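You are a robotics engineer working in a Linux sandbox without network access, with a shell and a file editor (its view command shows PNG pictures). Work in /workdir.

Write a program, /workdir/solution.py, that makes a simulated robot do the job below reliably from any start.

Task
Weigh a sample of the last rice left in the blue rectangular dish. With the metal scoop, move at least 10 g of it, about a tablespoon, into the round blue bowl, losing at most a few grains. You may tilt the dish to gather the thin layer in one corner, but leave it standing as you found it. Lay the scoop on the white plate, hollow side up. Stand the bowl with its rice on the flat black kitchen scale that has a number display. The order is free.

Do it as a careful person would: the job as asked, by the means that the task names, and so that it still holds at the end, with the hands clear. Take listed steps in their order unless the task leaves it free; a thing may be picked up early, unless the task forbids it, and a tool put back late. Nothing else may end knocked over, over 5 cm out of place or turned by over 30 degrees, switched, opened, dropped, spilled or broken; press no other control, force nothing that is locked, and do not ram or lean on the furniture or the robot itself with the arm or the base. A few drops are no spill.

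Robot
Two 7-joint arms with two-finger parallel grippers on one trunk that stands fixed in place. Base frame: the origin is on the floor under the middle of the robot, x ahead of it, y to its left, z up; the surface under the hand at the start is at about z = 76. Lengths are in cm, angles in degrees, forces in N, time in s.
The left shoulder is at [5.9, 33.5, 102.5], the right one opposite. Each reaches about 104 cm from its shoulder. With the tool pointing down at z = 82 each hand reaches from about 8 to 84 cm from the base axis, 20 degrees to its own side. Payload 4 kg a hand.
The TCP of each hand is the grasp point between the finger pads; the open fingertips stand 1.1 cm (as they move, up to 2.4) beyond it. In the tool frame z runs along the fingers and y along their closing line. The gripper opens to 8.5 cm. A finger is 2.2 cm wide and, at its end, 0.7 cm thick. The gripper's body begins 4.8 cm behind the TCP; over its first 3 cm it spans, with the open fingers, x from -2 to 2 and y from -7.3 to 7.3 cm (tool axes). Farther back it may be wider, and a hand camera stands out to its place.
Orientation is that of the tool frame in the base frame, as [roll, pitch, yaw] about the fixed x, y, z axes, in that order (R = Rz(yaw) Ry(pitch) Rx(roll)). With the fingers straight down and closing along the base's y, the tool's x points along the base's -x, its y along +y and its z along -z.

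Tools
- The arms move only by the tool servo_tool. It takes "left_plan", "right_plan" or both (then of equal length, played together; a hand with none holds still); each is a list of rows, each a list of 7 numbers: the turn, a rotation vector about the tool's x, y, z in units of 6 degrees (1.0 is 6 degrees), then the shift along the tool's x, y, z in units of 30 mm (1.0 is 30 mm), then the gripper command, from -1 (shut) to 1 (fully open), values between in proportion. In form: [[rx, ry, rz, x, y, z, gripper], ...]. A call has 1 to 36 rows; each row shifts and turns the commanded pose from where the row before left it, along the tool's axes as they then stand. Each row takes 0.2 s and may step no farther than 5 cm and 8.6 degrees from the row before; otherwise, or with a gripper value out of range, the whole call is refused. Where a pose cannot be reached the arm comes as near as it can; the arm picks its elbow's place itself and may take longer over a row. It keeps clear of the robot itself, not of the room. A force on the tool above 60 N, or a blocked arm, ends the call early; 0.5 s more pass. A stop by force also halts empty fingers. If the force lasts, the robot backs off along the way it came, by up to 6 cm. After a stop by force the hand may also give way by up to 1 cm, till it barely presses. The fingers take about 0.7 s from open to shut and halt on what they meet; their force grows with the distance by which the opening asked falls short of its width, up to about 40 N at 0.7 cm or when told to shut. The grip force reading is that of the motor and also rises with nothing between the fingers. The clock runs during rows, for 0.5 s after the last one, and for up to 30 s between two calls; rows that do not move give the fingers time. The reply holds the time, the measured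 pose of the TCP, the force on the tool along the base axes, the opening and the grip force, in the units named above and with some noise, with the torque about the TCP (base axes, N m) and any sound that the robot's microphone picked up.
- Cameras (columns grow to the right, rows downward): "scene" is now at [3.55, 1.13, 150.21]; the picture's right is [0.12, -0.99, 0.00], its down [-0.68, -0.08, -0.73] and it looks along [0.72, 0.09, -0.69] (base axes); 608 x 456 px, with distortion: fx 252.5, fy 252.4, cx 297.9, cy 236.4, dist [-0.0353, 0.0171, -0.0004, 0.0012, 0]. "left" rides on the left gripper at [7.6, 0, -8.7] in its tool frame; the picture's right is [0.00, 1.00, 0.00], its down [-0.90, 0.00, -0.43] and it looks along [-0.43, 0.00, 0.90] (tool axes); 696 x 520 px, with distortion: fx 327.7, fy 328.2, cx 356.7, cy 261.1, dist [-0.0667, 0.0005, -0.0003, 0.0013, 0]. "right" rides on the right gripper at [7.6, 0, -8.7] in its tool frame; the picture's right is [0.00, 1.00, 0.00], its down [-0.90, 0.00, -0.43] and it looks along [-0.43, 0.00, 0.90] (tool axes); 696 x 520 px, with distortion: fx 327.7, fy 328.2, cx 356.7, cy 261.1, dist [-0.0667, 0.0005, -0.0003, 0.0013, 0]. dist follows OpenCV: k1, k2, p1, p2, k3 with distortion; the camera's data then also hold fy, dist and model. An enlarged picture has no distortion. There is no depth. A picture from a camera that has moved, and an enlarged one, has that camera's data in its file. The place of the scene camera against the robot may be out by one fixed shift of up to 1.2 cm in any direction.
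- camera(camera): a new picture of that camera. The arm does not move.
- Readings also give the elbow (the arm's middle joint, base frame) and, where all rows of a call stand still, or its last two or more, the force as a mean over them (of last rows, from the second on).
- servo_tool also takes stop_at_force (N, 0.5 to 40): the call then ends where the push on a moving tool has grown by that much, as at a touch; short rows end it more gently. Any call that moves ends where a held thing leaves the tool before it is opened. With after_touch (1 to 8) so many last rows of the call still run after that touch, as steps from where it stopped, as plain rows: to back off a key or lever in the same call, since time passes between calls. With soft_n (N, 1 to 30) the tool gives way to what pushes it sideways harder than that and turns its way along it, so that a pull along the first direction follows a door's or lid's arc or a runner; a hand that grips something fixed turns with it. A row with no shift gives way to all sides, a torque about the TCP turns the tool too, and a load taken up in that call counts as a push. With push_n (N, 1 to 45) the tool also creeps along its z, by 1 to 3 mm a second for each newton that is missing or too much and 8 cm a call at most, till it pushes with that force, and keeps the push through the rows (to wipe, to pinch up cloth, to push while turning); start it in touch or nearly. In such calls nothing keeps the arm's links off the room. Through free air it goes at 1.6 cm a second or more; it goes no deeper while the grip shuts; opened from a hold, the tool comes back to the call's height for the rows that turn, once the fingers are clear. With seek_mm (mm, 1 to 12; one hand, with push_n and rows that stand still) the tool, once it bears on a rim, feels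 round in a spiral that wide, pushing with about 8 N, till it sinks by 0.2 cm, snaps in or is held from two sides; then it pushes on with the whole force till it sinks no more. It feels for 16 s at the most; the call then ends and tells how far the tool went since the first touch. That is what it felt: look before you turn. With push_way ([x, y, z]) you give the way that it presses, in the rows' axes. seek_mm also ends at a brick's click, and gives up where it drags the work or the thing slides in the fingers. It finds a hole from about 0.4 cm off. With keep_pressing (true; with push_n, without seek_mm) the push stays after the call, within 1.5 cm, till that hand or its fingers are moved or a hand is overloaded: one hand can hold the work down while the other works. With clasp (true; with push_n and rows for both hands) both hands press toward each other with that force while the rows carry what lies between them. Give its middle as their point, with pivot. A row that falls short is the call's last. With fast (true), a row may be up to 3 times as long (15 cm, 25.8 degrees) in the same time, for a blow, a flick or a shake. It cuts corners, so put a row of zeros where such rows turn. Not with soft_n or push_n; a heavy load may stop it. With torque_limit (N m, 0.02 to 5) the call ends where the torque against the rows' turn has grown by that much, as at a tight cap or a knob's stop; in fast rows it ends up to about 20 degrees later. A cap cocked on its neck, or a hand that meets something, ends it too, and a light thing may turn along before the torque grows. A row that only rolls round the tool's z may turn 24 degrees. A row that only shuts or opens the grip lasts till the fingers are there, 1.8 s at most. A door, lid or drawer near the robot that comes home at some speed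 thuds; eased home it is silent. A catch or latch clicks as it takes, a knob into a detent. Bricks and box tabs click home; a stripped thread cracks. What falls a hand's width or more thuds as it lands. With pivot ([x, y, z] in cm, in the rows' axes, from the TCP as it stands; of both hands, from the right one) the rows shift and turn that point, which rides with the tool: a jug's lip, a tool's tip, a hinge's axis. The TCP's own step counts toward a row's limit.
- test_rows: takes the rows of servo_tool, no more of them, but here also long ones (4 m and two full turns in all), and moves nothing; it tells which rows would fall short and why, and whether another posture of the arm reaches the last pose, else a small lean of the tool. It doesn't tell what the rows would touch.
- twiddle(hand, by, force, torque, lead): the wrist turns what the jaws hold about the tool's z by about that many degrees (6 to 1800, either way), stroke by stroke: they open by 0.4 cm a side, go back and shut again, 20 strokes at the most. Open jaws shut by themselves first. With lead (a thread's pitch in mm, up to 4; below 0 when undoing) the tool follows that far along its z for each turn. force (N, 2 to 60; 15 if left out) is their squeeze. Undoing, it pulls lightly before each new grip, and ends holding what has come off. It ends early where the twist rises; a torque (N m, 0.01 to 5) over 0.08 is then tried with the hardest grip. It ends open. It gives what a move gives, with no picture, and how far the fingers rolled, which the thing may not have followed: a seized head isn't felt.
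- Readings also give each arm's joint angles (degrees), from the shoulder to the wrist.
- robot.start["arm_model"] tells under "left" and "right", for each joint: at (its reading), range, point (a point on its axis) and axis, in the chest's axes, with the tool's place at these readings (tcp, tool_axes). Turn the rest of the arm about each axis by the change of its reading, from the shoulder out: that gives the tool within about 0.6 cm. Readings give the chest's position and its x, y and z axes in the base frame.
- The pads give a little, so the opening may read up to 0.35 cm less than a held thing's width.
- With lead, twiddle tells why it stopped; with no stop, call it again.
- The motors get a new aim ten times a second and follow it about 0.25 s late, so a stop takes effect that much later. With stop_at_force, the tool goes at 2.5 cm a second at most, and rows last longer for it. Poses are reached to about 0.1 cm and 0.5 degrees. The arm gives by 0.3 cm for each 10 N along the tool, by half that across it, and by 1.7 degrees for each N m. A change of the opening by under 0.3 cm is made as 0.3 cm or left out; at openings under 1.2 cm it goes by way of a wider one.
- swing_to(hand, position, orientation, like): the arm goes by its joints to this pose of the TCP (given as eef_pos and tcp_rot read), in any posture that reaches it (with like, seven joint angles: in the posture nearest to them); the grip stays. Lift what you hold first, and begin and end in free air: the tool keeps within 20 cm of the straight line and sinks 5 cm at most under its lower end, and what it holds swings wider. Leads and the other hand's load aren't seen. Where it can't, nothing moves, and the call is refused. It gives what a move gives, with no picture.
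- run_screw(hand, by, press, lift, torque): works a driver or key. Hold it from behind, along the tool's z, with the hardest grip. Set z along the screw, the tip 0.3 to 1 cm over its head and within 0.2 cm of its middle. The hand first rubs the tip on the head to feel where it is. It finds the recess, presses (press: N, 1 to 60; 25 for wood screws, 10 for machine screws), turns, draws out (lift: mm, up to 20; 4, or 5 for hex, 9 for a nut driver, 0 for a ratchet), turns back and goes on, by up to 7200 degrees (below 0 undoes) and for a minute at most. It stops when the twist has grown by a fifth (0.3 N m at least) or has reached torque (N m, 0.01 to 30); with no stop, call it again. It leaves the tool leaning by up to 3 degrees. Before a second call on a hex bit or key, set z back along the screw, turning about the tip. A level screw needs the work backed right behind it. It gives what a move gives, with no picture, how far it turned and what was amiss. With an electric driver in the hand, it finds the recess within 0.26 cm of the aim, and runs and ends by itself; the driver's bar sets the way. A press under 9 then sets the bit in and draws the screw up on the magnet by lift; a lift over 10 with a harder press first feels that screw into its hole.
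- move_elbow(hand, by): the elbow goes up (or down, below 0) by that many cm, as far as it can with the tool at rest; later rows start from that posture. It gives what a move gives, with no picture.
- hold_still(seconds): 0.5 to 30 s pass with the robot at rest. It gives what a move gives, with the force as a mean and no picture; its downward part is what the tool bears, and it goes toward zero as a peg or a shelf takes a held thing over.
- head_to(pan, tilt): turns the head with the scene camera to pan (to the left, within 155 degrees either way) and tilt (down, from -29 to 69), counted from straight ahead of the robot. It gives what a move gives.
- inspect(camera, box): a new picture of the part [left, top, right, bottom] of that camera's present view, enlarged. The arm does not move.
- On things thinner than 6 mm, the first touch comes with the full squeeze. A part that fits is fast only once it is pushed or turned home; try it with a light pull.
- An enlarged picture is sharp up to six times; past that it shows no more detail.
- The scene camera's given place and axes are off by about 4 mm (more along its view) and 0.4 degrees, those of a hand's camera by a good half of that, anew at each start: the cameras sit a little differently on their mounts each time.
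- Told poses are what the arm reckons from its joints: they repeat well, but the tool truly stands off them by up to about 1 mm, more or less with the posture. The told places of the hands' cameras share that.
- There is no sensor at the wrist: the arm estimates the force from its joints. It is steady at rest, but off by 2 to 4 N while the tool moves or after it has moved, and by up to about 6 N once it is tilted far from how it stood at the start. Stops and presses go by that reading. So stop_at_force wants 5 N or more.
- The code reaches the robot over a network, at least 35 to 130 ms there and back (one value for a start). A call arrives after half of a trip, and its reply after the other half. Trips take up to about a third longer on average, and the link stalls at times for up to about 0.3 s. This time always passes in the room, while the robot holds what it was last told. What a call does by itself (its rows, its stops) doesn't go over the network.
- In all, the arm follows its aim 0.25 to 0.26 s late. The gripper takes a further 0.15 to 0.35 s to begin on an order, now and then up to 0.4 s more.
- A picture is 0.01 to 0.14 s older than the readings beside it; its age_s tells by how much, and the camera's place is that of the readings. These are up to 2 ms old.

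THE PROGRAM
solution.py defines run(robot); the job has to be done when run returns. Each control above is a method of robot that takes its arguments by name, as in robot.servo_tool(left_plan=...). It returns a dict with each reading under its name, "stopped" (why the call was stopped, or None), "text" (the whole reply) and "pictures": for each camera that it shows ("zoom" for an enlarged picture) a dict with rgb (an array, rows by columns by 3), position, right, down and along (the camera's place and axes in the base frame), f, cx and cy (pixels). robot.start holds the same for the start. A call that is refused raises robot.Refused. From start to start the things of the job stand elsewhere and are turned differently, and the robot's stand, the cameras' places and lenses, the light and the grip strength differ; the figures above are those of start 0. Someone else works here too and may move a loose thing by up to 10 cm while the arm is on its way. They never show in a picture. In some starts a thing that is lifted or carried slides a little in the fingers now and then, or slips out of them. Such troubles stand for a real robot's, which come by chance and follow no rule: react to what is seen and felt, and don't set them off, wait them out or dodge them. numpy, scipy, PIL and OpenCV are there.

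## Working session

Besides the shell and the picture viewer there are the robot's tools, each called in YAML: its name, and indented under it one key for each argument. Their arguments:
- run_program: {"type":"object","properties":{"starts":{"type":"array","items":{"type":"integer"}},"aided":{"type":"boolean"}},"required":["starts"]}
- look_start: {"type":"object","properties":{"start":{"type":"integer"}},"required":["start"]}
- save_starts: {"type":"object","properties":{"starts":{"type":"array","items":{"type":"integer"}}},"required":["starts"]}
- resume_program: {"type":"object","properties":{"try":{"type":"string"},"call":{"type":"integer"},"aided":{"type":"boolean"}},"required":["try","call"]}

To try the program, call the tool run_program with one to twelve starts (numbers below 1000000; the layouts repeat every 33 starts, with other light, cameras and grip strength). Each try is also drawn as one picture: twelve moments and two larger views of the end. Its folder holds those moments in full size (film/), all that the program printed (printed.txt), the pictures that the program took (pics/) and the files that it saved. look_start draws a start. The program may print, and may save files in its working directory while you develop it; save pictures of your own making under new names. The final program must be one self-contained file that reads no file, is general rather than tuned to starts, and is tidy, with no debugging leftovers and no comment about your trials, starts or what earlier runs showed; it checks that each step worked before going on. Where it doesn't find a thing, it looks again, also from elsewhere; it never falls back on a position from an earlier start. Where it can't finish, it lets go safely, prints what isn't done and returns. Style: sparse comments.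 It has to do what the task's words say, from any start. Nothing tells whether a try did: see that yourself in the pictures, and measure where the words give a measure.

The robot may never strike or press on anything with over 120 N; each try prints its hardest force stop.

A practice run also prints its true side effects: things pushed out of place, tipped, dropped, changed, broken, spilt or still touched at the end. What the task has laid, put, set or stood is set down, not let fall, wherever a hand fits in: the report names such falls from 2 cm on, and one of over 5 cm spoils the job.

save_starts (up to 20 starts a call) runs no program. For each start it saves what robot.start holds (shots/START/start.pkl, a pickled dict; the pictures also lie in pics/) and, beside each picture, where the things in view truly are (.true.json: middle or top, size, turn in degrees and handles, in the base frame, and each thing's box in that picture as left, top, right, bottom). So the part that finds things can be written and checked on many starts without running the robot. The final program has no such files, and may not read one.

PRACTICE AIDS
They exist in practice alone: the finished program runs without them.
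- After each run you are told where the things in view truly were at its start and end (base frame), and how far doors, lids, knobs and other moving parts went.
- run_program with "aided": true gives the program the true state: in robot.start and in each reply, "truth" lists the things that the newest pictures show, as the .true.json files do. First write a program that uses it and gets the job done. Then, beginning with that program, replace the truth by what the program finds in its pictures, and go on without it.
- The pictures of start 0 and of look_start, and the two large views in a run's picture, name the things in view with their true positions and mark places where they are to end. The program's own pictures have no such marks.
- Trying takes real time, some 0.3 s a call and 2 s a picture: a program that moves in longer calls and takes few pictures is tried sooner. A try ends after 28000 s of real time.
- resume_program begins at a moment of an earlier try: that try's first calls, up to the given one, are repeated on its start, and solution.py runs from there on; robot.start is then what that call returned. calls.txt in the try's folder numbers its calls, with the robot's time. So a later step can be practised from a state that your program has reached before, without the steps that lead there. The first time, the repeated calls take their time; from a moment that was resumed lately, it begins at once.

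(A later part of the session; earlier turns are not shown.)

```bash
cd /workdir && cat p_see.py
```

```text
# ---------------------------------------------------------------- seeing

Fit = namedtuple("Fit", "pose score seen")
GRAINY = 0.3


class View:
    """A picture, its camera, and which pixels are not covered by the hand or what it holds."""

    def __init__(self, picture):
        self.rgb = np.asarray(picture["rgb"])
        self.eye = np.array(picture["position"], float)
        self.axes = np.array([picture["right"], picture["down"], picture["along"]], float)
        self.focal = np.array([picture["f"], picture.get("fy", picture["f"])])
        self.centre = np.array([picture["cx"], picture["cy"]])
        self.dist = picture.get("dist", [0] * 5)
        smooth = cv2.GaussianBlur(self.rgb.astype(np.float32), (0, 0), 0.9) + 14
        light = np.log(smooth.mean(2))
        self.channels = {"light": light, "crisp": light - cv2.GaussianBlur(light, (0, 0), 3.5),
                         "dark blue": np.log(smooth[..., 2] / smooth[..., 0]) - 0.6 * light}
        self.whiteness = np.log(smooth.min(2) / np.percentile(smooth[::4, ::4].min(2), 90)).astype(np.float32)
        self.free = np.zeros(self.rgb.shape[:2], np.float32)
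        self.free[4:-4, 4:-4] = 1

    def project(self, points):
        p = (np.asarray(points, float) - self.eye) @ self.axes.T
        depth = np.maximum(p[..., 2], 0.5)
        x, y = p[..., 0] / depth, p[..., 1] / depth
        k1, k2, p1, p2, k3 = self.dist
        r2 = np.minimum(x * x + y * y, 3.0)
        radial = 1 + r2 * (k1 + r2 * (k2 + r2 * k3))
        return np.stack([x * radial + 2 * p1 * x * y + p2 * (r2 + 2 * x * x),
                         y * radial + 2 * p2 * x * y + p1 * (r2 + 2 * y * y)], -1) * self.focal + self.centre

    def hide(self, points, margin=0):
        hull = cv2.convexHull(np.clip(self.project(points), -4000, 4000).astype(np.int32))
        cv2.fillConvexPoly(self.free, hull, 0)
        if margin:
            cv2.polylines(self.free, [hull], True, 0, 2 * margin)

    def hide_glare(self):
        glare = (cv2.blur(self.rgb.min(2), (3, 3)) > 247).astype(np.uint8)
        self.free[cv2.erode(glare, np.ones((9, 9))) > 0] = 0


def sample(image, uv):
    uv = np.asarray(uv, np.float32)
    if uv.ndim == 2:
        return sample(image, uv[None])[0]
    return cv2.remap(image, uv[..., 0], uv[..., 1], cv2.INTER_LINEAR)


def outline(thing, pose, eye):
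    """Points on the thing's outlines, their directions and their signs, in the thing's own frame."""
    curves = thing.curves(apply(inv(pose), eye))
    return (np.vstack([c for c, _ in curves]), np.vstack([np.gradient(c, axis=0) for c, _ in curves]),
            np.concatenate([np.full(len(c), sign) for c, sign in curves]))


def edge_profiles(view, thing, pose, reach):
    """How much each spot within reach pixels across the outline looks like an edge with a smooth side."""
    points, along, sign = outline(thing, pose, view.eye)
    uv = view.project(apply(pose, points))
    tangent = view.project(apply(pose, points + 0.1 * along)) - uv
    tangent /= norm(tangent, axis=1)[:, None] + 1e-9
    normal = np.c_[-tangent[:, 1], tangent[:, 0]]
    offsets = np.arange(-reach - 11.5, reach + 11.51, 0.5)
    across = uv[:, None] + normal[:, None] * offsets[:, None]
    values = np.mean([sample(view.channels[thing.channel], across + k * tangent[:, None]) for k in (-2, 0, 2)], 0)
    step = (values[:, 6:] - values[:, :-6]) / thing.contrast
    rough = cv2.blur(np.abs(step), (15, 1))
    rough = np.minimum(rough[:, 7:-33], rough[:, 33:-7])
    step = np.where(sign[:, None] == 0, np.abs(step), np.maximum(step * sign[:, None], 0))[:, 20:-20]
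    step *= np.clip(0.5 * step / (rough + 1e-6) - 0.8, 0, 1) * (sample(view.free, across[:, 23:-23]) > 0.99)
    return points, uv, normal, offsets[23:-23], step


def judge(view, thing, pose):
    """The share of the visible outline that has an edge right on it."""
    near = max(1, round(thing.rough * view.focal[0] / norm(view.eye - pose[:3, 3])))
    _, uv, _, _, step = edge_profiles(view, thing, pose, near)
    visible = sample(view.free, uv) > 0.99
    hits = np.minimum(step.max(1), 1)[visible].sum()
    return Fit(pose, hits / (0.75 * visible.sum() + 0.25 * len(uv)), visible.mean())


def refine(view, thing, pose, frame, slack, reaches):
    """Move the pose onto the edges; slack is the expected error along and about the axes of frame."""
    slack = np.array(slack, float)
    local = inv(frame) @ pose
    x = np.zeros(6)
    loose = np.flatnonzero(slack)
    for reach in reaches:
        pose = frame @ motion(x) @ local
        points, uv, normal, offsets, step = edge_profiles(view, thing, pose, reach)
        best = ((np.minimum(step, 1) + 0.3 * np.sqrt(step)) * np.exp(-0.5 * (offsets / reach) ** 2)).argmax(1)
        strength = np.clip(step[np.arange(len(best)), best], 0, 1) ** 2
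        moved = [view.project(apply(frame @ motion(x + 0.01 * np.eye(6)[k]) @ local, points)) for k in loose]
        J = np.stack([((m - uv) * normal).sum(1) / 0.01 for m in moved], 1)
        change = np.zeros(len(loose))
        for _ in range(4):
            weight = 0.2 * strength / (1 + ((offsets[best] - J @ change) / max(1.0, 0.3 * reach)) ** 2)
            change = np.linalg.solve((J.T * weight) @ J + np.diag(slack[loose] ** -2),
                                     (J.T * weight) @ offsets[best] - x[loose] / slack[loose] ** 2)
        x[loose] += change
    return judge(view, thing, frame @ motion(x) @ local)


def proposals(view, thing, low, high, count):
    """Likely places on the table within a box: a search of the outline in the picture laid flat."""
    cell, pad, bins = 0.4, 40, 24
    z = TABLE + thing.height
    xs, ys = (np.arange(a - pad * cell, b + (pad + 1) * cell, cell / 2) for a, b in zip(low, high))
    uv = view.project(np.stack(np.broadcast_arrays(xs[:, None], ys[None, :], z), -1))
    flat = sample(view.channels[thing.channel], uv)
    free = cv2.erode(sample(view.free, uv), np.ones((3, 3)))
    gx, gy = (cv2.Sobel(flat, -1, *d) / (4 * thing.contrast) for d in ((0, 1), (1, 0)))
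    size, angle = cv2.cartToPolar(gx, gy)
    size = np.minimum(size, 1) * (free > 0.99)
    direction = np.round(angle * bins / (2 * np.pi)).astype(np.int16) % bins
    maps = np.array([cv2.dilate(size * (direction == k), np.ones((4, 4)))[::2, ::2] for k in range(bins)])
    maps = np.maximum(maps, 0.8 * np.maximum(np.roll(maps, 1, 0), np.roll(maps, -1, 0)))
    if thing.name == SCOOP.name:
        maps = np.maximum(maps, np.roll(maps, bins // 2, 0))
    maps -= maps.mean(0)
    maps[:, free[::2, ::2] < 0.99] = 0.2
    nx, ny = maps.shape[1] - 2 * pad, maps.shape[2] - 2 * pad
    middle = (np.array(low) + high) / 2
    best, best_yaw = np.full((nx, ny), -1.0, np.float32), np.zeros((nx, ny))
    for yaw in thing.yaws:
        pose = standing(*middle, yaw) @ thing.rests[0]
        points, along, sign = (a[::2] for a in outline(thing, pose, view.eye))
        rays = apply(pose, points) - view.eye
        cells = (view.eye[:2] + rays[:, :2] * (z - view.eye[2]) / rays[:, 2:] - middle) / cell
        cells = np.clip(np.round(cells).astype(int) + pad, 0, 2 * pad)
        along = along @ pose[:3, :3].T
        rising = np.arctan2(-along[:, 0], along[:, 1]) + np.pi * (sign < 0)
        total = np.zeros((nx, ny), np.float32)
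        for (i, j), k in zip(cells, np.round(rising * bins / (2 * np.pi)).astype(int) % bins):
            total += maps[k, i:i + nx, j:j + ny]
        best_yaw[total > best] = yaw
        best = np.maximum(best, total)
    found = []
    for _ in range(count):
        i, j = np.unravel_index(best.argmax(), best.shape)
        found.append((low[0] + i * cell, low[1] + j * cell, best_yaw[i, j]))
        best[max(0, i - 2):i + 3, max(0, j - 2):j + 3] = -1
    return found


def best_of(fits):
    return max(fits, key=lambda fit: fit.score)


def fit_on_table(view, thing, x, y, yaw, reaches=(0.6, 0.45, 0.3, 0.2, 0.1)):
    pixels = view.focal[0] / norm(view.eye - [x, y, TABLE])
    reaches = [max(2, round(cm * pixels)) for cm in reaches]
    place = standing(x, y, yaw)
    fit = best_of(refine(view, thing, place @ rest, place @ shift(0, 0, 2 + rest[2, 3]), thing.slack, reaches)
                  for rest in thing.rests)
    return fit._replace(score=fit.score * tone_match(view, thing, fit.pose))


def tone_match(view, thing, pose):
    """Falls from 1 to 0 as more of what should be white looks dark, or the other way round."""
    wrong = [0]
    for points, white in thing.tones:
        uv = view.project(apply(pose, points))
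        seen = sample(view.free, uv) > 0.99
        bright = sample(view.whiteness, uv) > -0.7
        wrong.append(np.count_nonzero(seen & (bright != white)) / (0.7 * seen.sum() + 0.3 * len(seen)))
    return np.clip(1.6 - 2 * max(wrong), 0, 1)


def fit_nearby(view, thing, best):
    """The scoop's shadow and highlights run alongside its true edges, so poses beside a fit are tried too."""
    for sides, angles in (((-2, -1, 0, 1, 2), (-12, -6, 0, 6, 12)), ((-0.4, 0, 0.4), (-3, 0, 3))):
        middle = level(best.pose) @ shift(6, 0, 0)
        nearby = [middle @ shift(0, side, 0) @ turn("z", a) @ shift(-6, 0, 0) for side in sides for a in angles]
        best = best_of([best] + [fit_on_table(view, thing, *T[:2, 3], yaw_of(T), (0.45, 0.3, 0.2, 0.1)) for T in nearby])
    return best


def find(view, thing, low, high):
    """The best fit of the thing standing on the table within a box."""
    fits = [fit_on_table(view, thing, *place) for place in proposals(view, thing, low, high, 8)]
    best = best_of(fits)
    if thing.name != SCOOP.name:
        return best
    rival = best_of([fit for fit in fits if apart(fit.pose, best.pose)[0] > 4] or fits)
    return best_of(fit_nearby(view, thing, fit) for fit in (best, rival))


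def box_corners(xs, ys, zs):
    return np.array([(x, y, z) for x in xs for y in ys for z in zs], float)


def hide_fingers(view, tool, opening):
    view.free[-60:] = 0
    half = opening / 2
    tip = 2.4 - 1.3 * (opening / 8.5) ** 2
    for side in (1, -1):
        pad = box_corners((-1.1, 1.1), (half, half + 0.8), [tip])
        joint = box_corners((-1.4, 1.4), (half, half + 1.5), [tip - 4.0])
        link = box_corners((-1.9, 1.9), (half - 0.3, half + 1.5), [tip - 5.2])
        knuckle = box_corners((-1.9, 1.9), (half, half + 3.6), [tip - 6.5])
        body = box_corners((-2.0, 2.0), (0.5, 7.3), [-6.5])
        for a, b in ((pad, joint), (joint, link), (link, knuckle), (knuckle, body)):
            view.hide(apply(tool, np.vstack([a, b]) * [1, side, 1]), 8)


def varied(pose, pivot, moves):
    return [pose @ pivot @ motion(move) @ inv(pivot) for move in moves]


def fit_held_scoop(view, expected, margin):
    """The scoop at its expected pose, or sagged, twisted or slid in the fingers if that scores a margin better."""
    def settle(pose, moves, reaches):
        return [refine(view, SCOOP, start, start @ PINCH, [0.7, 0.15, 0.5, 6, 6, 1.5], reaches)
                for start in varied(pose, PINCH, moves)]

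    likely = [(x, 0, 0, 0, sag, 0) for x in (-1, 0, 1) for sag in range(-18, 31, 6)]
    unlikely = [(x, 0, z, twist, sag, 0) for x, z in ((-1.5, 0), (1.5, 0), (0, -1), (0, 0)) for twist in (-35, 0, 35)
                for sag in range(-21, 36, 7)]
    nudges = [sign * np.array(move) for sign in (-1, 1) for move in
              [(0.4, 0, 0, 0, 0, 0), (0, 0, 0.4, 0, 2, 0), (0, 0, 0, 7, 0, 0), (0, 0, 0, 0, 3, 0)]]
    same, = settle(expected, [np.zeros(6)], (5, 3, 2))
    fits = [same._replace(score=same.score + margin * (same.score > 0.6))]
    for moves, good in ((likely, 0.95), (unlikely, 0.7)):
        if best_of(fits).score < good:
            best = best_of(settle(expected, moves, (14, 9, 6, 4, 3)))
            for _ in range(2):
                best = best_of([best] + settle(best.pose, nudges, (7, 5, 3, 2)))
            fits.append(best)
    return best_of(fits)


def fit_held_bowl(view, expected):
    moves = [(0, 0, z, roll, sag, 0) for z in (0, -0.8) for roll in (-12, 0, 12) for sag in range(-4, 29, 6)]
    return best_of(refine(view, BOWL, start, start @ RIM, [0.3, 0.7, 0.7, 5, 6, 0], (30, 20, 12, 8, 5, 3))
                   for start in varied(expected, RIM, moves))


def grain_area(view, frame, half_x, half_y, inside):
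    """Square cm of grainy texture on the frame's xy plane, counted where inside(x, y) holds."""
    cell = 0.06
    x, y = np.meshgrid(np.arange(-half_x, half_x, cell), np.arange(-half_y, half_y, cell), indexing="ij")
    uv = view.project(apply(frame, np.stack([x, y, 0 * x], -1)))
    flat = cv2.GaussianBlur(sample(view.channels["light"], uv), (0, 0), 1.0)
    gx, gy = (cv2.Sobel(flat, -1, *d) / (8 * cell) for d in ((1, 0), (0, 1)))
    a, b, c = (cv2.GaussianBlur(m, (0, 0), 0.25 / cell) for m in (gx * gx, gx * gy, gy * gy))
    weaker = np.sqrt(np.maximum((a + c) / 2 - np.hypot((a - c) / 2, b), 0))
    return np.count_nonzero((weaker > GRAINY) & inside(x, y)) * cell ** 2
```

```bash
cd /workdir && cat p_move.py
```

```text
# ---------------------------------------------------------------- moving

DOWN = turn("y", 180)
SHOULDER = {"left": np.array([5.9, 33.5, 102.5]), "right": np.array([5.9, -33.5, 102.5])}
WRIST = np.array([0.0, 0.0, -31.0])
SHUT = -1.0


class Setback(Exception):
    """A step did not work out."""


def hand_pose(point, yaw, lean=0.0):
    """Fingers down, then leaning toward the camera's side."""
    return shift(*point) @ turn("z", yaw) @ DOWN @ turn("y", lean)


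def swing(a, b):
    """The shortest rotation vector that takes direction a to direction b."""
    axis = np.cross(a, b)
    return axis / (norm(axis) + 1e-12) * np.degrees(np.arctan2(norm(axis), np.dot(a, b)))


def difference(A, B):
    """The shift and the rotation vector that lead from A to B, in A's axes."""
    step = inv(A) @ B
    return np.r_[step[:3, 3], Rotation.from_matrix(step[:3, :3]).as_rotvec(degrees=True)]


def wrist_reach(hand, tool):
    return norm((apply(tool, WRIST) - SHOULDER[hand])[:2])


def camera_pose(picture):
    return frame_of(picture["position"], [picture["right"], picture["down"], picture["along"]])


class Linkage:
    """An arm's joints, from the model that the robot gives."""

    def __init__(self, start, hand):
        model = start["arm_model"][hand]
        self.chest = frame_of(start["chest position"], start["chest axes"])
        self.tool = frame_of(model["tcp"], model["tool_axes"])
        self.at, self.points, self.axes = (np.array(model[key], float) for key in ("at", "point", "axis"))
        self.limits = np.transpose(model["range"])

    def forward(self, angles):
        turns = Rotation.from_rotvec(self.axes * (angles - self.at)[:, None], degrees=True).as_matrix()
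        T = self.chest
        for R, point in zip(turns, self.points):
            T = T @ frame_of(point - R @ point, R.T)
        return T @ self.tool

    def easy_posture(self, pose):
        """Joint angles for the pose with the elbow up and the forearm hardly twisted, and how far they miss it."""
        def misfit(angles):
            return np.r_[difference(self.forward(angles), pose) * [1, 1, 1, 0.5, 0.5, 0.5],
                         0.004 * angles[2], 0.007 * angles[4]]

        best = min((least_squares(misfit, [0, 40, 0, 90, 0, 50, roll], bounds=self.limits, max_nfev=40)
                    for roll in (-80, 80)), key=lambda result: result.cost)
        return best.x, norm(best.fun[:6])


class Arms:
    """Leads the hands through poses and takes their pictures."""

    def __init__(self, robot):
        self.robot = robot
        self.reading = robot.start
        self.fingers = {hand: 1.0 for hand in SHOULDER}
        self.linkage = {hand: Linkage(robot.start, hand) for hand in SHOULDER}
        self.mount = {hand: inv(self.pose(hand)) @ camera_pose(robot.start["pictures"][hand]) for hand in SHOULDER}

    def pose(self, hand):
        turned = Rotation.from_euler("xyz", self.reading[hand + "_tcp_rot"], degrees=True)
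        return frame_of(self.reading[hand + "_eef_pos"], turned.as_matrix().T)

    def opening(self, hand):
        return self.reading[hand + "_opening"]

    def can_reach(self, hand, *poses):
        return all(self.linkage[hand].easy_posture(pose)[1] < 0.1 for pose in poses)

    def route(self, hand, targets, cm=4.8, degrees=8.4, about=(0, 0, 0), by_joints=False):
        """Poses through the targets, with the tool point `about` going in straight lines.

        With by_joints the hand turns on the first leg as it would if the joints went straight to an
        easy posture, which keeps the wrist from flipping over and running into its limits.
        """
        def attitude(share):
            if by_joints:
                return self.linkage[hand].forward(now + share * (easy - now))
            return start @ motion(share * difference(start, target))

        if by_joints:
            now = np.array(self.reading[hand + "_joint angles"])
            easy, miss = self.linkage[hand].easy_posture(targets[0])
            by_joints = miss < 0.5
        steps = [self.pose(hand)]
        for target in targets:
            start = steps[-1]
            a, b = apply(start, about), apply(target, about)
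            count, excess = 0, 2
            while excess > 1:
                count = int(count * min(excess, 2)) + 1
                leg = [frame_of(a + share * (b - a), attitude(share)[:3, :3].T) @ inv(shift(*about))
                       for share in np.arange(1, count) / count] + [target]
                excess = np.max([np.divide(apart(p, q), (cm, degrees)) for p, q in zip([start] + leg, leg)])
                if by_joints:
                    excess = max(excess, np.abs(easy - now).max() / (12 * count))
            steps += leg
            by_joints = False
        return steps

    def rows(self, hand, steps, count):
        moves = [difference(a, b) for a, b in zip(steps, steps[1:])] + [np.zeros(6)] * (count + 1 - len(steps))
        return [[float(v) for v in (*move[3:] / 6, *move[:3] / 3, self.fingers[hand])] for move in moves]

    def play(self, routes, **options):
        """Run the routes together; True if they ended at a touch that was asked for."""
        count = max(len(steps) for steps in routes.values()) - 1
        plans = {hand + "_plan": self.rows(hand, steps, count) for hand, steps in routes.items()}
        for first in range(0, count, 36):
            try:
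                self.reading = self.robot.servo_tool(**{k: v[first:first + 36] for k, v in plans.items()}, **options)
            except self.robot.Refused as refusal:
                raise Setback(f"a move was refused ({refusal})")
            if self.reading["stopped"]:
                if "stop_at_force" in options:
                    return True
                raise Setback(f"a move was stopped ({self.reading['stopped']})")
            for hand, steps in routes.items():
                cm, degrees = apart(self.pose(hand), steps[:first + 37][-1])
                if cm > 1.5 or degrees > 5:
                    raise Setback("a pose was out of reach")
        return False

    def move(self, hand, *targets, cm=4.8, degrees=8.4, about=(0, 0, 0), by_joints=False, **options):
        return self.play({hand: self.route(hand, targets, cm, degrees, about, by_joints)}, **options)

    def unwind(self, hand, pose):
        """Take an empty hand to the pose in the easy posture, whatever posture the arm is in."""
        angles = Rotation.from_matrix(pose[:3, :3]).as_euler("xyz", degrees=True)
        try:
            self.reading = self.robot.swing_to(hand=hand, position=pose[:3, 3].tolist(), orientation=angles.tolist(),
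                                               like=self.linkage[hand].easy_posture(pose)[0].tolist())
        except self.robot.Refused:
            self.move(hand, pose)

    def set_fingers(self, hand, command):
        self.fingers[hand] = command
        self.reading = self.robot.servo_tool(**{hand + "_plan": [[0, 0, 0, 0, 0, 0, command]]})
        return self.opening(hand)

    def look(self, hand):
        picture = self.robot.camera(camera=hand)["pictures"][hand]
        view = View(picture)
        view.tool = camera_pose(picture) @ inv(self.mount[hand])
        hide_fingers(view, view.tool, self.opening(hand))
        return view

    def enlarge(self, hand, point, radius):
        """A close view of what lies within that radius of the point."""
        lens = self.robot.start["pictures"][hand]
        size = np.array(np.shape(lens["rgb"])[1::-1])
        *across, depth = apply(inv(self.pose(hand) @ self.mount[hand]), point)
        half = size * min(0.5, radius * lens["f"] / depth / size[1])
        middle = np.clip(np.array(across) * lens["f"] / depth + (lens["cx"], lens["cy"]), half, size - half)
        box = [int(v) for v in (*middle - half, *middle + half)]
        return View(self.robot.inspect(camera=hand, box=box)["pictures"]["zoom"])

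    def aim(self, hand, eye, point, yaw):
        """The pose with the camera at eye and the point in the part of the picture above the fingers."""
        upright = hand_pose((0, 0, 0), yaw)
        lean = swing(apply(upright, (-0.17, 0, 1)), np.subtract(point, eye))
        return motion([*eye, *lean]) @ upright @ inv(shift(*self.mount[hand][:3, 3]))

    def overlook(self, hand, x, y, yaw):
        offset = np.array([x, y]) - SHOULDER[hand][:2]
        eye = np.r_[SHOULDER[hand][:2] + offset * min(1, 47 / norm(offset)), TABLE + 44]
        return self.aim(hand, eye, (x, y, TABLE), yaw)
```

```bash
cd /workdir && sed -n 1,420p p_job.py
```

```text
# ---------------------------------------------------------------- the job

AJAR = 0.15
FIRM = 1.83
CLEAR = 12.5
PLATE_FLOOR = 0.8
PAN = np.array([1.8, 0.0, 1.8])
SCOOP_SHAPE = np.vstack([box_corners((0, 4.5, 9, 13.4), (-3.8, 3.8), [0]), box_corners(np.linspace(-8.7, 13.4, 9), [0], [2])])
HAND_SHAPE = np.vstack([box_corners((-1.1, 1.1), (-3.3, 3.3), (2.1, 0)), box_corners((-1.9, 1.9), (-4.6, 4.6), [-3]),
                        box_corners((-2, 2), (-6.6, 6.6), (-5.5, -8)), box_corners((-4, 4), (-3, 3), (-12, -16)),
                        box_corners([9.5], (-2.5, 2.5), [-9])])
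PRESS_SHAPE = np.vstack([box_corners([-1], (-12, 12), [8.5]), box_corners((5, 32), (-15, 15), (0, 11))])
DISH_BOXES = ((10.6, 9), (13, 4.8))
FINGERTIPS = box_corners((-1.1, 1.1), (-1.8, 1.8), [2.3])

# One stroke: the lip's place along the dish, its height over the table, and the scoop's pitch.
STROKE = [(-3, 3, 42), (-2.5, 0.5, 42), (0, 0.5, 34), (3, 0.5, 27), (6, 0.5, 20), (8.4, 0.5, 16), (8.2, 1.2, 14),
          (8.2, 3, 10), (8.2, 5, 8)]
LANES = (-0.5, -2.8, -1.5)

# Square cm of visible rice: worth a trip to the bowl, carried in all, and in the bowl for well over 10 g.
SOME_RICE, ENOUGH_CARRIED, ENOUGH_IN_BOWL = 4.0, 14.0, 35.0


def lip_at(frame, x, y, z, pitch):
    return frame @ shift(x, y, z) @ turn("y", pitch) @ shift(*-LIP)


def rolled(frame, z, angle, slope=50):
    """The scoop with its lip at height z, rolled about a sloping axis through the lip."""
    return frame @ shift(0, 0, z) @ turn("y", slope) @ turn("x", -angle) @ turn("y", -27.6) @ shift(*-LIP)


def gap_to_box(frame, half, points):
    """The least distance of the points from a rectangle, below 0 inside it."""
    outside = np.abs(apply(inv(frame), points)[..., :2]) - half
    return (norm(np.maximum(outside, 0), axis=-1) + np.minimum(outside.max(-1), 0)).min()


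def outline_block(thing, pose):
    rim = np.vstack([curve for curve, _ in thing.curves(None)])
    return apply(pose, np.vstack([rim, rim * [0.6, 0.6, 0]]))


def pitch_of(scoop):
    return -np.degrees(np.arcsin(scoop[2, 0]))


def on_table(scoop):
    return scoop[2, 3] < TABLE + 0.4


def slanting_grasp(scoop, lean=52):
    return hand_pose((scoop @ PINCH)[:3, 3], yaw_of(scoop) + 180, lean - pitch_of(scoop)) @ shift(0, 0, -0.8)


def top_grasp(scoop, side=180):
    return hand_pose(apply(scoop, (-1.9, 0, 2.05)) + 0.7 * UP, yaw_of(scoop) + side)


class Job:
    def __init__(self, robot):
        self.robot = robot
        self.arms = Arms(robot)
        self.places = {}
        self.hints = []             # weak fits during a search; they count where several views agree
        self.unmoved = None         # the thing that a search has just found in its old place
        self.grip = None            # the scoop's pose in the left hand
        self.first_grip = None
        self.unseen = False         # the last look could not tell how the scoop sits
        self.camera_error = np.eye(4)
        self.hold = None            # the bowl's pose in the right hand
        self.strokes = 0
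        self.load = 0.0
        self.carried = 0.0

    # ---- finding things

    def spot(self, view, thing, anywhere=False):
        """Update the thing's place from a view; False if it does not show there."""
        known = self.places.get(thing.name)
        free = view.free.copy()
        for other in {BOWL.name: (DISH,), SCALE.name: (DISH, BOWL)}.get(thing.name, ()):
            if other.name in self.places:
                view.hide(outline_block(other, self.places[other.name]), 2 * (thing is not BOWL))
        if thing is SCOOP and BAR.name in self.places:
            view.hide(apply(self.places[BAR.name], PRESS_SHAPE))
        if thing is PLATE:
            view.hide_glare()
        if known is not None and not anywhere:
            box = known[:2, 3] - 12, known[:2, 3] + 12
        else:
            beside_dish = thing is PLATE or thing is SCOOP and known is None
            right = self.places[DISH.name][1, 3] + 10 if beside_dish else view.eye[1] - 48
            box = (44, right), (88, right + 96)
        fit, enough = find(view, thing, *box), thing.enough
        if known is not None:
            same = fit_on_table(view, thing, *known[:2, 3], yaw_of(known))
            if same.score > fit.score - 0.05 and same.seen > 0.3 and apart(same.pose, known)[0] < 1.2:
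                fit, enough = same, enough * min(1, 0.45 + same.seen)
            if thing.name in ASKEW and (known[2, 3] > TABLE + 0.5 or anywhere and fit.score < enough):
                askew = best_of(find(view, way, known[:2, 3] - 14, known[:2, 3] + 14) for way in ASKEW[thing.name])
                if askew.score > max(fit.score + 0.05, thing.enough + 0.03):
                    fit = askew
        view.free = free
        if anywhere:
            enough *= 0.8 if sum(apart(fit.pose, hint)[0] < 1 for hint in self.hints) > 1 else 1
            self.hints.append(fit.pose)
        if fit.score >= enough:
            self.places[thing.name] = fit.pose
        return fit.score >= enough

    def search(self, hand, thing):
        """Look for the thing from above, from several places."""
        known = self.places.get(thing.name)
        x, y = (62, SHOULDER[hand][1]) if known is None else known[:2, 3]
        self.hints = []
        for dx, dy in ((0, 0), (0, 16), (0, -16), (9, 0), (-7, 0)):
            view = self.view_from_above(hand, x + dx, y + dy)
            if self.spot(view, thing, anywhere=True):
                return view
        raise Setback(f"the {thing.name} was not found")

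    def in_sight(self, hand, view, thing):
        """Follow the thing in a close view; False if the hand had to go and search for it."""
        before, trusted = self.places[thing.name], self.unmoved is thing
        self.unmoved = None
        if self.spot(view, thing) or trusted:
            return True
        self.search(hand, thing)
        if apart(before, self.places[thing.name])[0] < 2:
            self.unmoved = thing
        return False

    def view_from_above(self, hand, x, y):
        if hand == "right" and self.hold is not None:
            self.carry_bowl(shift(-5, 0, 12) @ self.bowl_aloft(x, y), cm=2.5)
            return self.look_past_bowl()
        if hand == "right" and self.grip is not None:
            self.wait_over_dish()
        self.rise(hand, TABLE + 16)
        beside_scoop = hand == "left" and self.grip is not None
        pose = self.arms.overlook(hand, x - 20 * beside_scoop, y, 100 if hand == "left" else -70)
        self.arms.move(hand, pose, by_joints=True)
        return self.look_past_scoop() if beside_scoop else self.arms.look(hand)

    def rise(self, hand, height=TABLE + 24):
        """Straight up, and toward the shoulder where the arm is stretched out."""
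        tool = self.arms.pose(hand)
        if tool[2, 3] < height - 1:
            up = shift(0, 0, height - tool[2, 3]) @ tool
            arm = apply(up, WRIST) - SHOULDER[hand]
            self.arms.move(hand, shift(*min(0, 71 / norm(arm) - 1) * arm[:2], 0) @ up)

    def lookout(self):
        """From here the right hand sees into the bowl and leaves room for the scoop."""
        bowl = self.places[BOWL.name][:3, 3]
        return self.arms.aim("right", bowl + [-10, -19, 45], bowl, -70)

    def survey(self):
        arms = self.arms
        arms.unwind("left", arms.overlook("left", 62, 32, 10))
        arms.unwind("right", arms.overlook("right", 62, -22, 0))
        views = {hand: arms.look(hand) for hand in SHOULDER}
        self.spot(views["right"], BAR)
        for hand, thing in (("left", DISH), ("right", SCALE), ("right", BOWL), ("left", SCOOP), ("left", PLATE)):
            if not self.spot(views[hand], thing) and not (thing is DISH and self.spot(views["right"], thing)):
                self.search(hand, thing)

    # ---- taking the scoop

    def behind_row(self, points):
        """How far the points reach past the row of dishes, toward the tall appliances at the back."""
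        return points[:, 0].max() - self.places[DISH.name][0, 3] - 15

    def gap(self, points):
        """How far the points stay from the dish and the plate, sideways, where they are not above them."""
        gaps = [20.0]
        low = points[points[:, 2] < TABLE + 6.8]
        if len(low):
            gaps += [gap_to_box(self.places[DISH.name], half, low) for half in DISH_BOXES]
        low = points[points[:, 2] < TABLE + 2.6]
        if len(low):
            gaps.append(norm(low[:, :2] - self.places[PLATE.name][:2, 3], axis=1).min() - 10)
        return min(gaps)

    def room(self, scoop, tool):
        """The clearance for the hand to come down on a scoop on the table and to lift it."""
        hand = apply(tool, HAND_SHAPE)
        return min(self.gap(hand), -self.behind_row(hand), self.gap(apply(scoop, SCOOP_SHAPE)) + 0.7)

    def working_grasp(self, scoop):
        """The hand's pose on the handle, slanting from behind, or None where the arm cannot get there."""
        for lean in range(52, 43, -1):
            tool = slanting_grasp(scoop, lean)
            if wrist_reach("left", tool) > 25.3:
                free = self.room(scoop, tool) > 0.3 if on_table(scoop) else pitch_of(scoop) > 8
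                return tool if free and -115 < yaw_of(scoop) < 70 and wrist_reach("left", tool) < 66 else None
        return None

    def close_on_scoop(self, grasp_for):
        """Come down on the handle and shut; False if the scoop turned out to lie elsewhere."""
        arms = self.arms
        before = self.places[SCOOP.name]
        tool = grasp_for(before)
        arms.fingers["left"] = AJAR
        arms.play({"left": arms.route("left", [shift(0.5, 0, 14) @ tool, shift(0, 0, 5) @ tool], by_joints=True),
                   "right": arms.route("right", [self.lookout()], by_joints=True)})
        if not self.in_sight("left", arms.look("left"), SCOOP):
            return False
        scoop = self.places[SCOOP.name]
        if norm(apply(scoop, PINCH[:3, 3]) - apply(before, PINCH[:3, 3])) > 2 or apart(level(scoop), level(before))[1] > 12:
            self.rise("left", tool[2, 3] + 14)
            return False
        better = grasp_for(scoop)
        tool = level(scoop) @ inv(level(before)) @ tool if better is None else better
        if arms.move("left", shift(0, 0, 2.8) @ tool, tool, cm=2, stop_at_force=10):
            arms.move("left", shift(0, 0, 0.3) @ arms.pose("left"))
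        self.shut_on_handle()
        return True

    def shut_on_handle(self):
        if not 1.1 < self.arms.set_fingers("left", SHUT) < 2.7:
            raise Setback("the fingers missed the scoop's handle")
        self.grip = self.first_grip = inv(self.arms.pose("left")) @ self.places[SCOOP.name]

    def take_scoop(self):
        for _ in range(8):
            if self.working_grasp(self.places[SCOOP.name]) is None:
                self.turn_scoop_round()
            elif self.close_on_scoop(self.working_grasp):
                self.check_fresh_grip()
                self.lift_scoop(13)
                return
        raise Setback("the scoop could not be taken")

    def lift_scoop(self, height):
        tool = self.arms.pose("left")
        back = max(-0.3, self.behind_row(apply(tool @ self.grip, SCOOP_SHAPE)))
        self.arms.move("left", shift(-back, 0, height) @ tool, cm=2.8)

    def check_fresh_grip(self):
        """While the scoop still lies on the table, any height or pitch seen in it is the camera's error."""
        tool = self.arms.pose("left")
        self.look_past_scoop(margin=0)
        if self.loose() or apart(self.grip @ PINCH, self.first_grip @ PINCH)[0] > 1.3:
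            self.grip = None
            raise Setback("the fingers did not get a good grip on the scoop")
        if on_table(self.places[SCOOP.name]):
            seen = tool @ inv(self.camera_error) @ self.grip
            levelling = motion([*seen[:2, 3], TABLE + LYING[0][2, 3], *swing(seen[:3, 0], seen[:3, 0] * [1, 1, 0])])
            true = levelling @ shift(*-seen[:3, 3]) @ seen
            cm, degrees = apart(seen, true)
            if cm < 0.6 and degrees < 3:
                self.camera_error = inv(tool) @ true @ inv(seen) @ tool
                self.grip = inv(tool) @ true
        self.first_grip = self.grip

    def free_places(self):
        """Places between the dish and the plate where the scoop could lie ready for the working grasp, best first."""
        dish = self.places[DISH.name]
        middle = apply(self.places[SCOOP.name], (2.3, 0, 0))
        rated = []
        for yaw in range(-60, 21, 20):
            options = []
            for x in dish[0, 3] + np.arange(-3, 6, 2):
                for y in dish[1, 3] + np.arange(17, 45, 1.5):
                    place = standing(x, y, yaw) @ shift(-2.3, 0, 0) @ LYING[0]
                    shape = apply(place, SCOOP_SHAPE)
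                    gap = self.gap(shape)
                    tool = self.working_grasp(place) if gap > 1 and self.behind_row(shape) < -2 else None
                    if tool is not None:
                        gap = min(gap, self.gap(apply(tool, HAND_SHAPE)), 4)
                        options.append((0.1 * np.hypot(x - middle[0], y - middle[1]) + 0.01 * abs(yaw + 20) - 2 * gap
                                        + max(0, 31 - wrist_reach("left", tool)), place))
            rated += sorted(options, key=lambda option: option[0])[:1]
        return [place for _, place in sorted(rated, key=lambda option: option[0])]

    def turn_scoop_round(self):
        """Take the scoop from straight above and lay it down again with its handle toward the arm."""
        now = self.places[SCOOP.name]
        sides = [side for side in (180, 0) if not on_table(now) or self.room(now, top_grasp(now, side)) > 0.3]
        for place in self.free_places():
            for side in sides:
                if self.arms.can_reach("left", top_grasp(now, side), top_grasp(place, side)):
                    if self.close_on_scoop(lambda scoop: top_grasp(scoop, side)):
                        self.first_grip = inv(top_grasp(place, side)) @ place
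                        self.lift_scoop(9)
                        self.lay_scoop_at(place)
                    return
        if on_table(now) and len(sides) < 2:
            self.slide_scoop_clear()
        else:
            for thing in (SCOOP, PLATE, DISH):
                self.search("left", thing)
            raise Setback("there was no room to turn the scoop round")

    def slide_scoop_clear(self):
        """Press the fingertips into the scoop's hollow and slide it to where there is room round its handle."""
        def cost(step):
            moved = shift(*step) @ scoop
            overhang = self.places[DISH.name][0, 3] - 5 - apply(moved, (4, 0, 0))[0]
            return norm(step) + 10 * max(0, 2.5 - self.room(moved, top_grasp(moved))) + 10 * max(0, overhang)

        scoop = self.places[SCOOP.name]
        self.slide_scoop(min((np.array([x, y, 0]) for x in range(-9, 10) for y in range(-9, 10) if x or y), key=cost))

    def slide_scoop(self, step):
        arms = self.arms
        scoop = self.places[SCOOP.name]
        point = apply(level(scoop), (5.5, 0, 2.2)) + 0.5 * step / norm(step)
        tool = max((hand_pose(point, yaw_of(scoop) + side) for side in (90, -90)),
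                   key=lambda pose: (arms.can_reach("left", pose), -self.behind_row(apply(pose, HAND_SHAPE))))
        arms.fingers["left"] = AJAR
        self.rise("left", TABLE + 16)
        arms.move("left", shift(0, 0, 14) @ tool, shift(0, 0, 7) @ tool, by_joints=True)
        arms.move("left", shift(0, 0, 1.5) @ tool, tool, cm=1.5, stop_at_force=8)
        arms.move("left", shift(*step) @ arms.pose("left"), cm=0.6, push_n=8)
        self.places[SCOOP.name] = shift(*step) @ scoop
        self.search("left", SCOOP)

    # ---- putting the scoop down

    def laying_pose(self, place):
        """The hand's pose that lays the scoop there; much sag or twist is left to the table to take out."""
        pinch = (self.grip @ PINCH)[:3, 3]
        usual = place @ inv(self.first_grip)
        slip = Rotation.from_matrix((self.first_grip @ inv(self.grip))[:3, :3]).as_rotvec(degrees=True)
        tool = usual @ motion([0, 0, 0, *slip * min(1, 10 / (norm(slip) + 1e-9))])
        tool[:3, 3] += (place @ PINCH)[:3, 3] - apply(tool, pinch)
        return shift(0, 0, max(0.05, place[2, 3] + 0.2 - apply(tool, FINGERTIPS)[:, 2].min())) @ tool

    def lay_scoop_at(self, place):
        """Any turning is done toward the table's front, away from the appliances."""
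        def drawn_back(tool):
            return shift(min(0, self.places[DISH.name][0, 3] - 2 - apply(tool, middle)[0]), 0, 0) @ tool

        middle = apply(self.grip, (2.3, 0, 1.5))
        above = shift(0, 0, 9) @ self.laying_pose(place)
        self.arms.move("left", drawn_back(self.arms.pose("left")))
        self.arms.move("left", drawn_back(above), above, degrees=7, about=middle, by_joints=True)
        self.put_scoop_down(place)

    def put_scoop_down(self, place):
        arms = self.arms
        self.feel_scoop()
        tool = self.laying_pose(place)
        arms.move("left", shift(0, 0, 2) @ tool, cm=2)
        arms.move("left", tool, cm=0.5, stop_at_force=12)
        arms.set_fingers("left", AJAR)
        self.grip = None
        self.places[SCOOP.name] = place
        arms.move("left", shift(0, 0, 4) @ tool, shift(0, 0, 12) @ tool, cm=3)

    def place_on_plate(self):
        x, y = self.places[PLATE.name][:2, 3]
        options = [standing(x, y, yaw) @ shift(-4.8, 0, PLATE_FLOOR) @ LYING[0] for yaw in range(-70, 11, 10)]
        return min(options, key=lambda place: abs(wrist_reach("left", place @ inv(self.first_grip)) - 40))

    def lay_scoop(self):
        self.hold_scoop_firmly()
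        if self.load > 1:
            self.hover(DISH, lambda: lip_at(self.dish_frame(), 2, -1, CLEAR, 8), cm=2, degrees=4)
            self.tip_out(self.dish_frame() @ shift(2, -1, 0))
        self.hover(PLATE, lambda: shift(0, 0, 10) @ self.laying_pose(self.place_on_plate()) @ self.grip, by_joints=True)
        self.put_scoop_down(self.place_on_plate())
        view = self.search("left", SCOOP)
        scoop = self.places[SCOOP.name]
        view.hide(apply(scoop, SCOOP_SHAPE + [0, 0, 1.5]), 4)
        self.spot(view, PLATE)
        if norm((apply(scoop, (4.8, 0, 0)) - self.places[PLATE.name][:3, 3])[:2]) > 3.5:
            raise Setback("the scoop is not on the plate")

    # ---- scooping and pouring

    def carry(self, *poses, **options):
        self.arms.move("left", *(pose @ inv(self.grip) for pose in poses), about=apply(self.grip, LIP), **options)

    def feel_scoop(self):
        if self.arms.opening("left") < 0.9:
            raise Setback("the scoop slipped out of the fingers")

    def loose(self):
        """The handle tapers, so the fingers close further as it slides toward their edge."""
        sag = norm(swing(self.first_grip[:3, 0], self.grip[:3, 0]))
        return self.arms.opening("left") < FIRM or sag > 25 or self.unseen

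    def reseat(self):
        """Rest the scoop in the dish, its handle on the rim, and take a fresh grip."""
        def rest():
            return lip_at(self.dish_frame(), 7.6, self.lane(LANES[0]), 0.5, 13)

        arms = self.arms
        self.rise("left", TABLE + 22)
        arms.move("left", shift(0, 0, 15) @ self.laying_pose(rest()), cm=2.5, degrees=6, by_joints=self.load < 1)
        self.spot(self.look_past_scoop(), DISH)
        tool = self.laying_pose(rest())
        arms.move("left", shift(0, 0, 15) @ tool, shift(0, 0, 8) @ tool, cm=2.5)
        arms.move("left", tool, cm=0.8, stop_at_force=8)
        arms.set_fingers("left", -0.2)
        self.grip, self.places[SCOOP.name] = None, rest()
        arms.move("left", slanting_grasp(rest()), cm=0.6, degrees=4, stop_at_force=8)
        self.shut_on_handle()
        self.check_fresh_grip()
        self.lift_scoop(CLEAR)
        self.load = self.look_past_scoop().load

    def look_past_scoop(self, margin=0.13):
        """Measure how the scoop sits in the fingers, and give the view with the scoop blanked out."""
        self.feel_scoop()
        view = self.arms.look("left")
        fit = fit_held_scoop(view, view.tool @ inv(self.camera_error) @ self.grip, margin)
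        self.unseen = fit.score < 0.6
        if not self.unseen:
            self.grip = self.camera_error @ inv(view.tool) @ fit.pose
        view.load = grain_area(view, fit.pose @ shift(11.4, 0, 0.6), 3, 3.5, lambda x, y: (x < 1) & (np.abs(y) < 2.2))
        view.hide(apply(fit.pose, np.vstack([SCOOP_RIM, box_corners((0, 14), (-2.6, 2.6), (0, 2))])), 6)
        view.hide(apply(fit.pose, box_corners((-8.7, 0), (-1.2, 1.2), [2.3])), 6)
        return view
```

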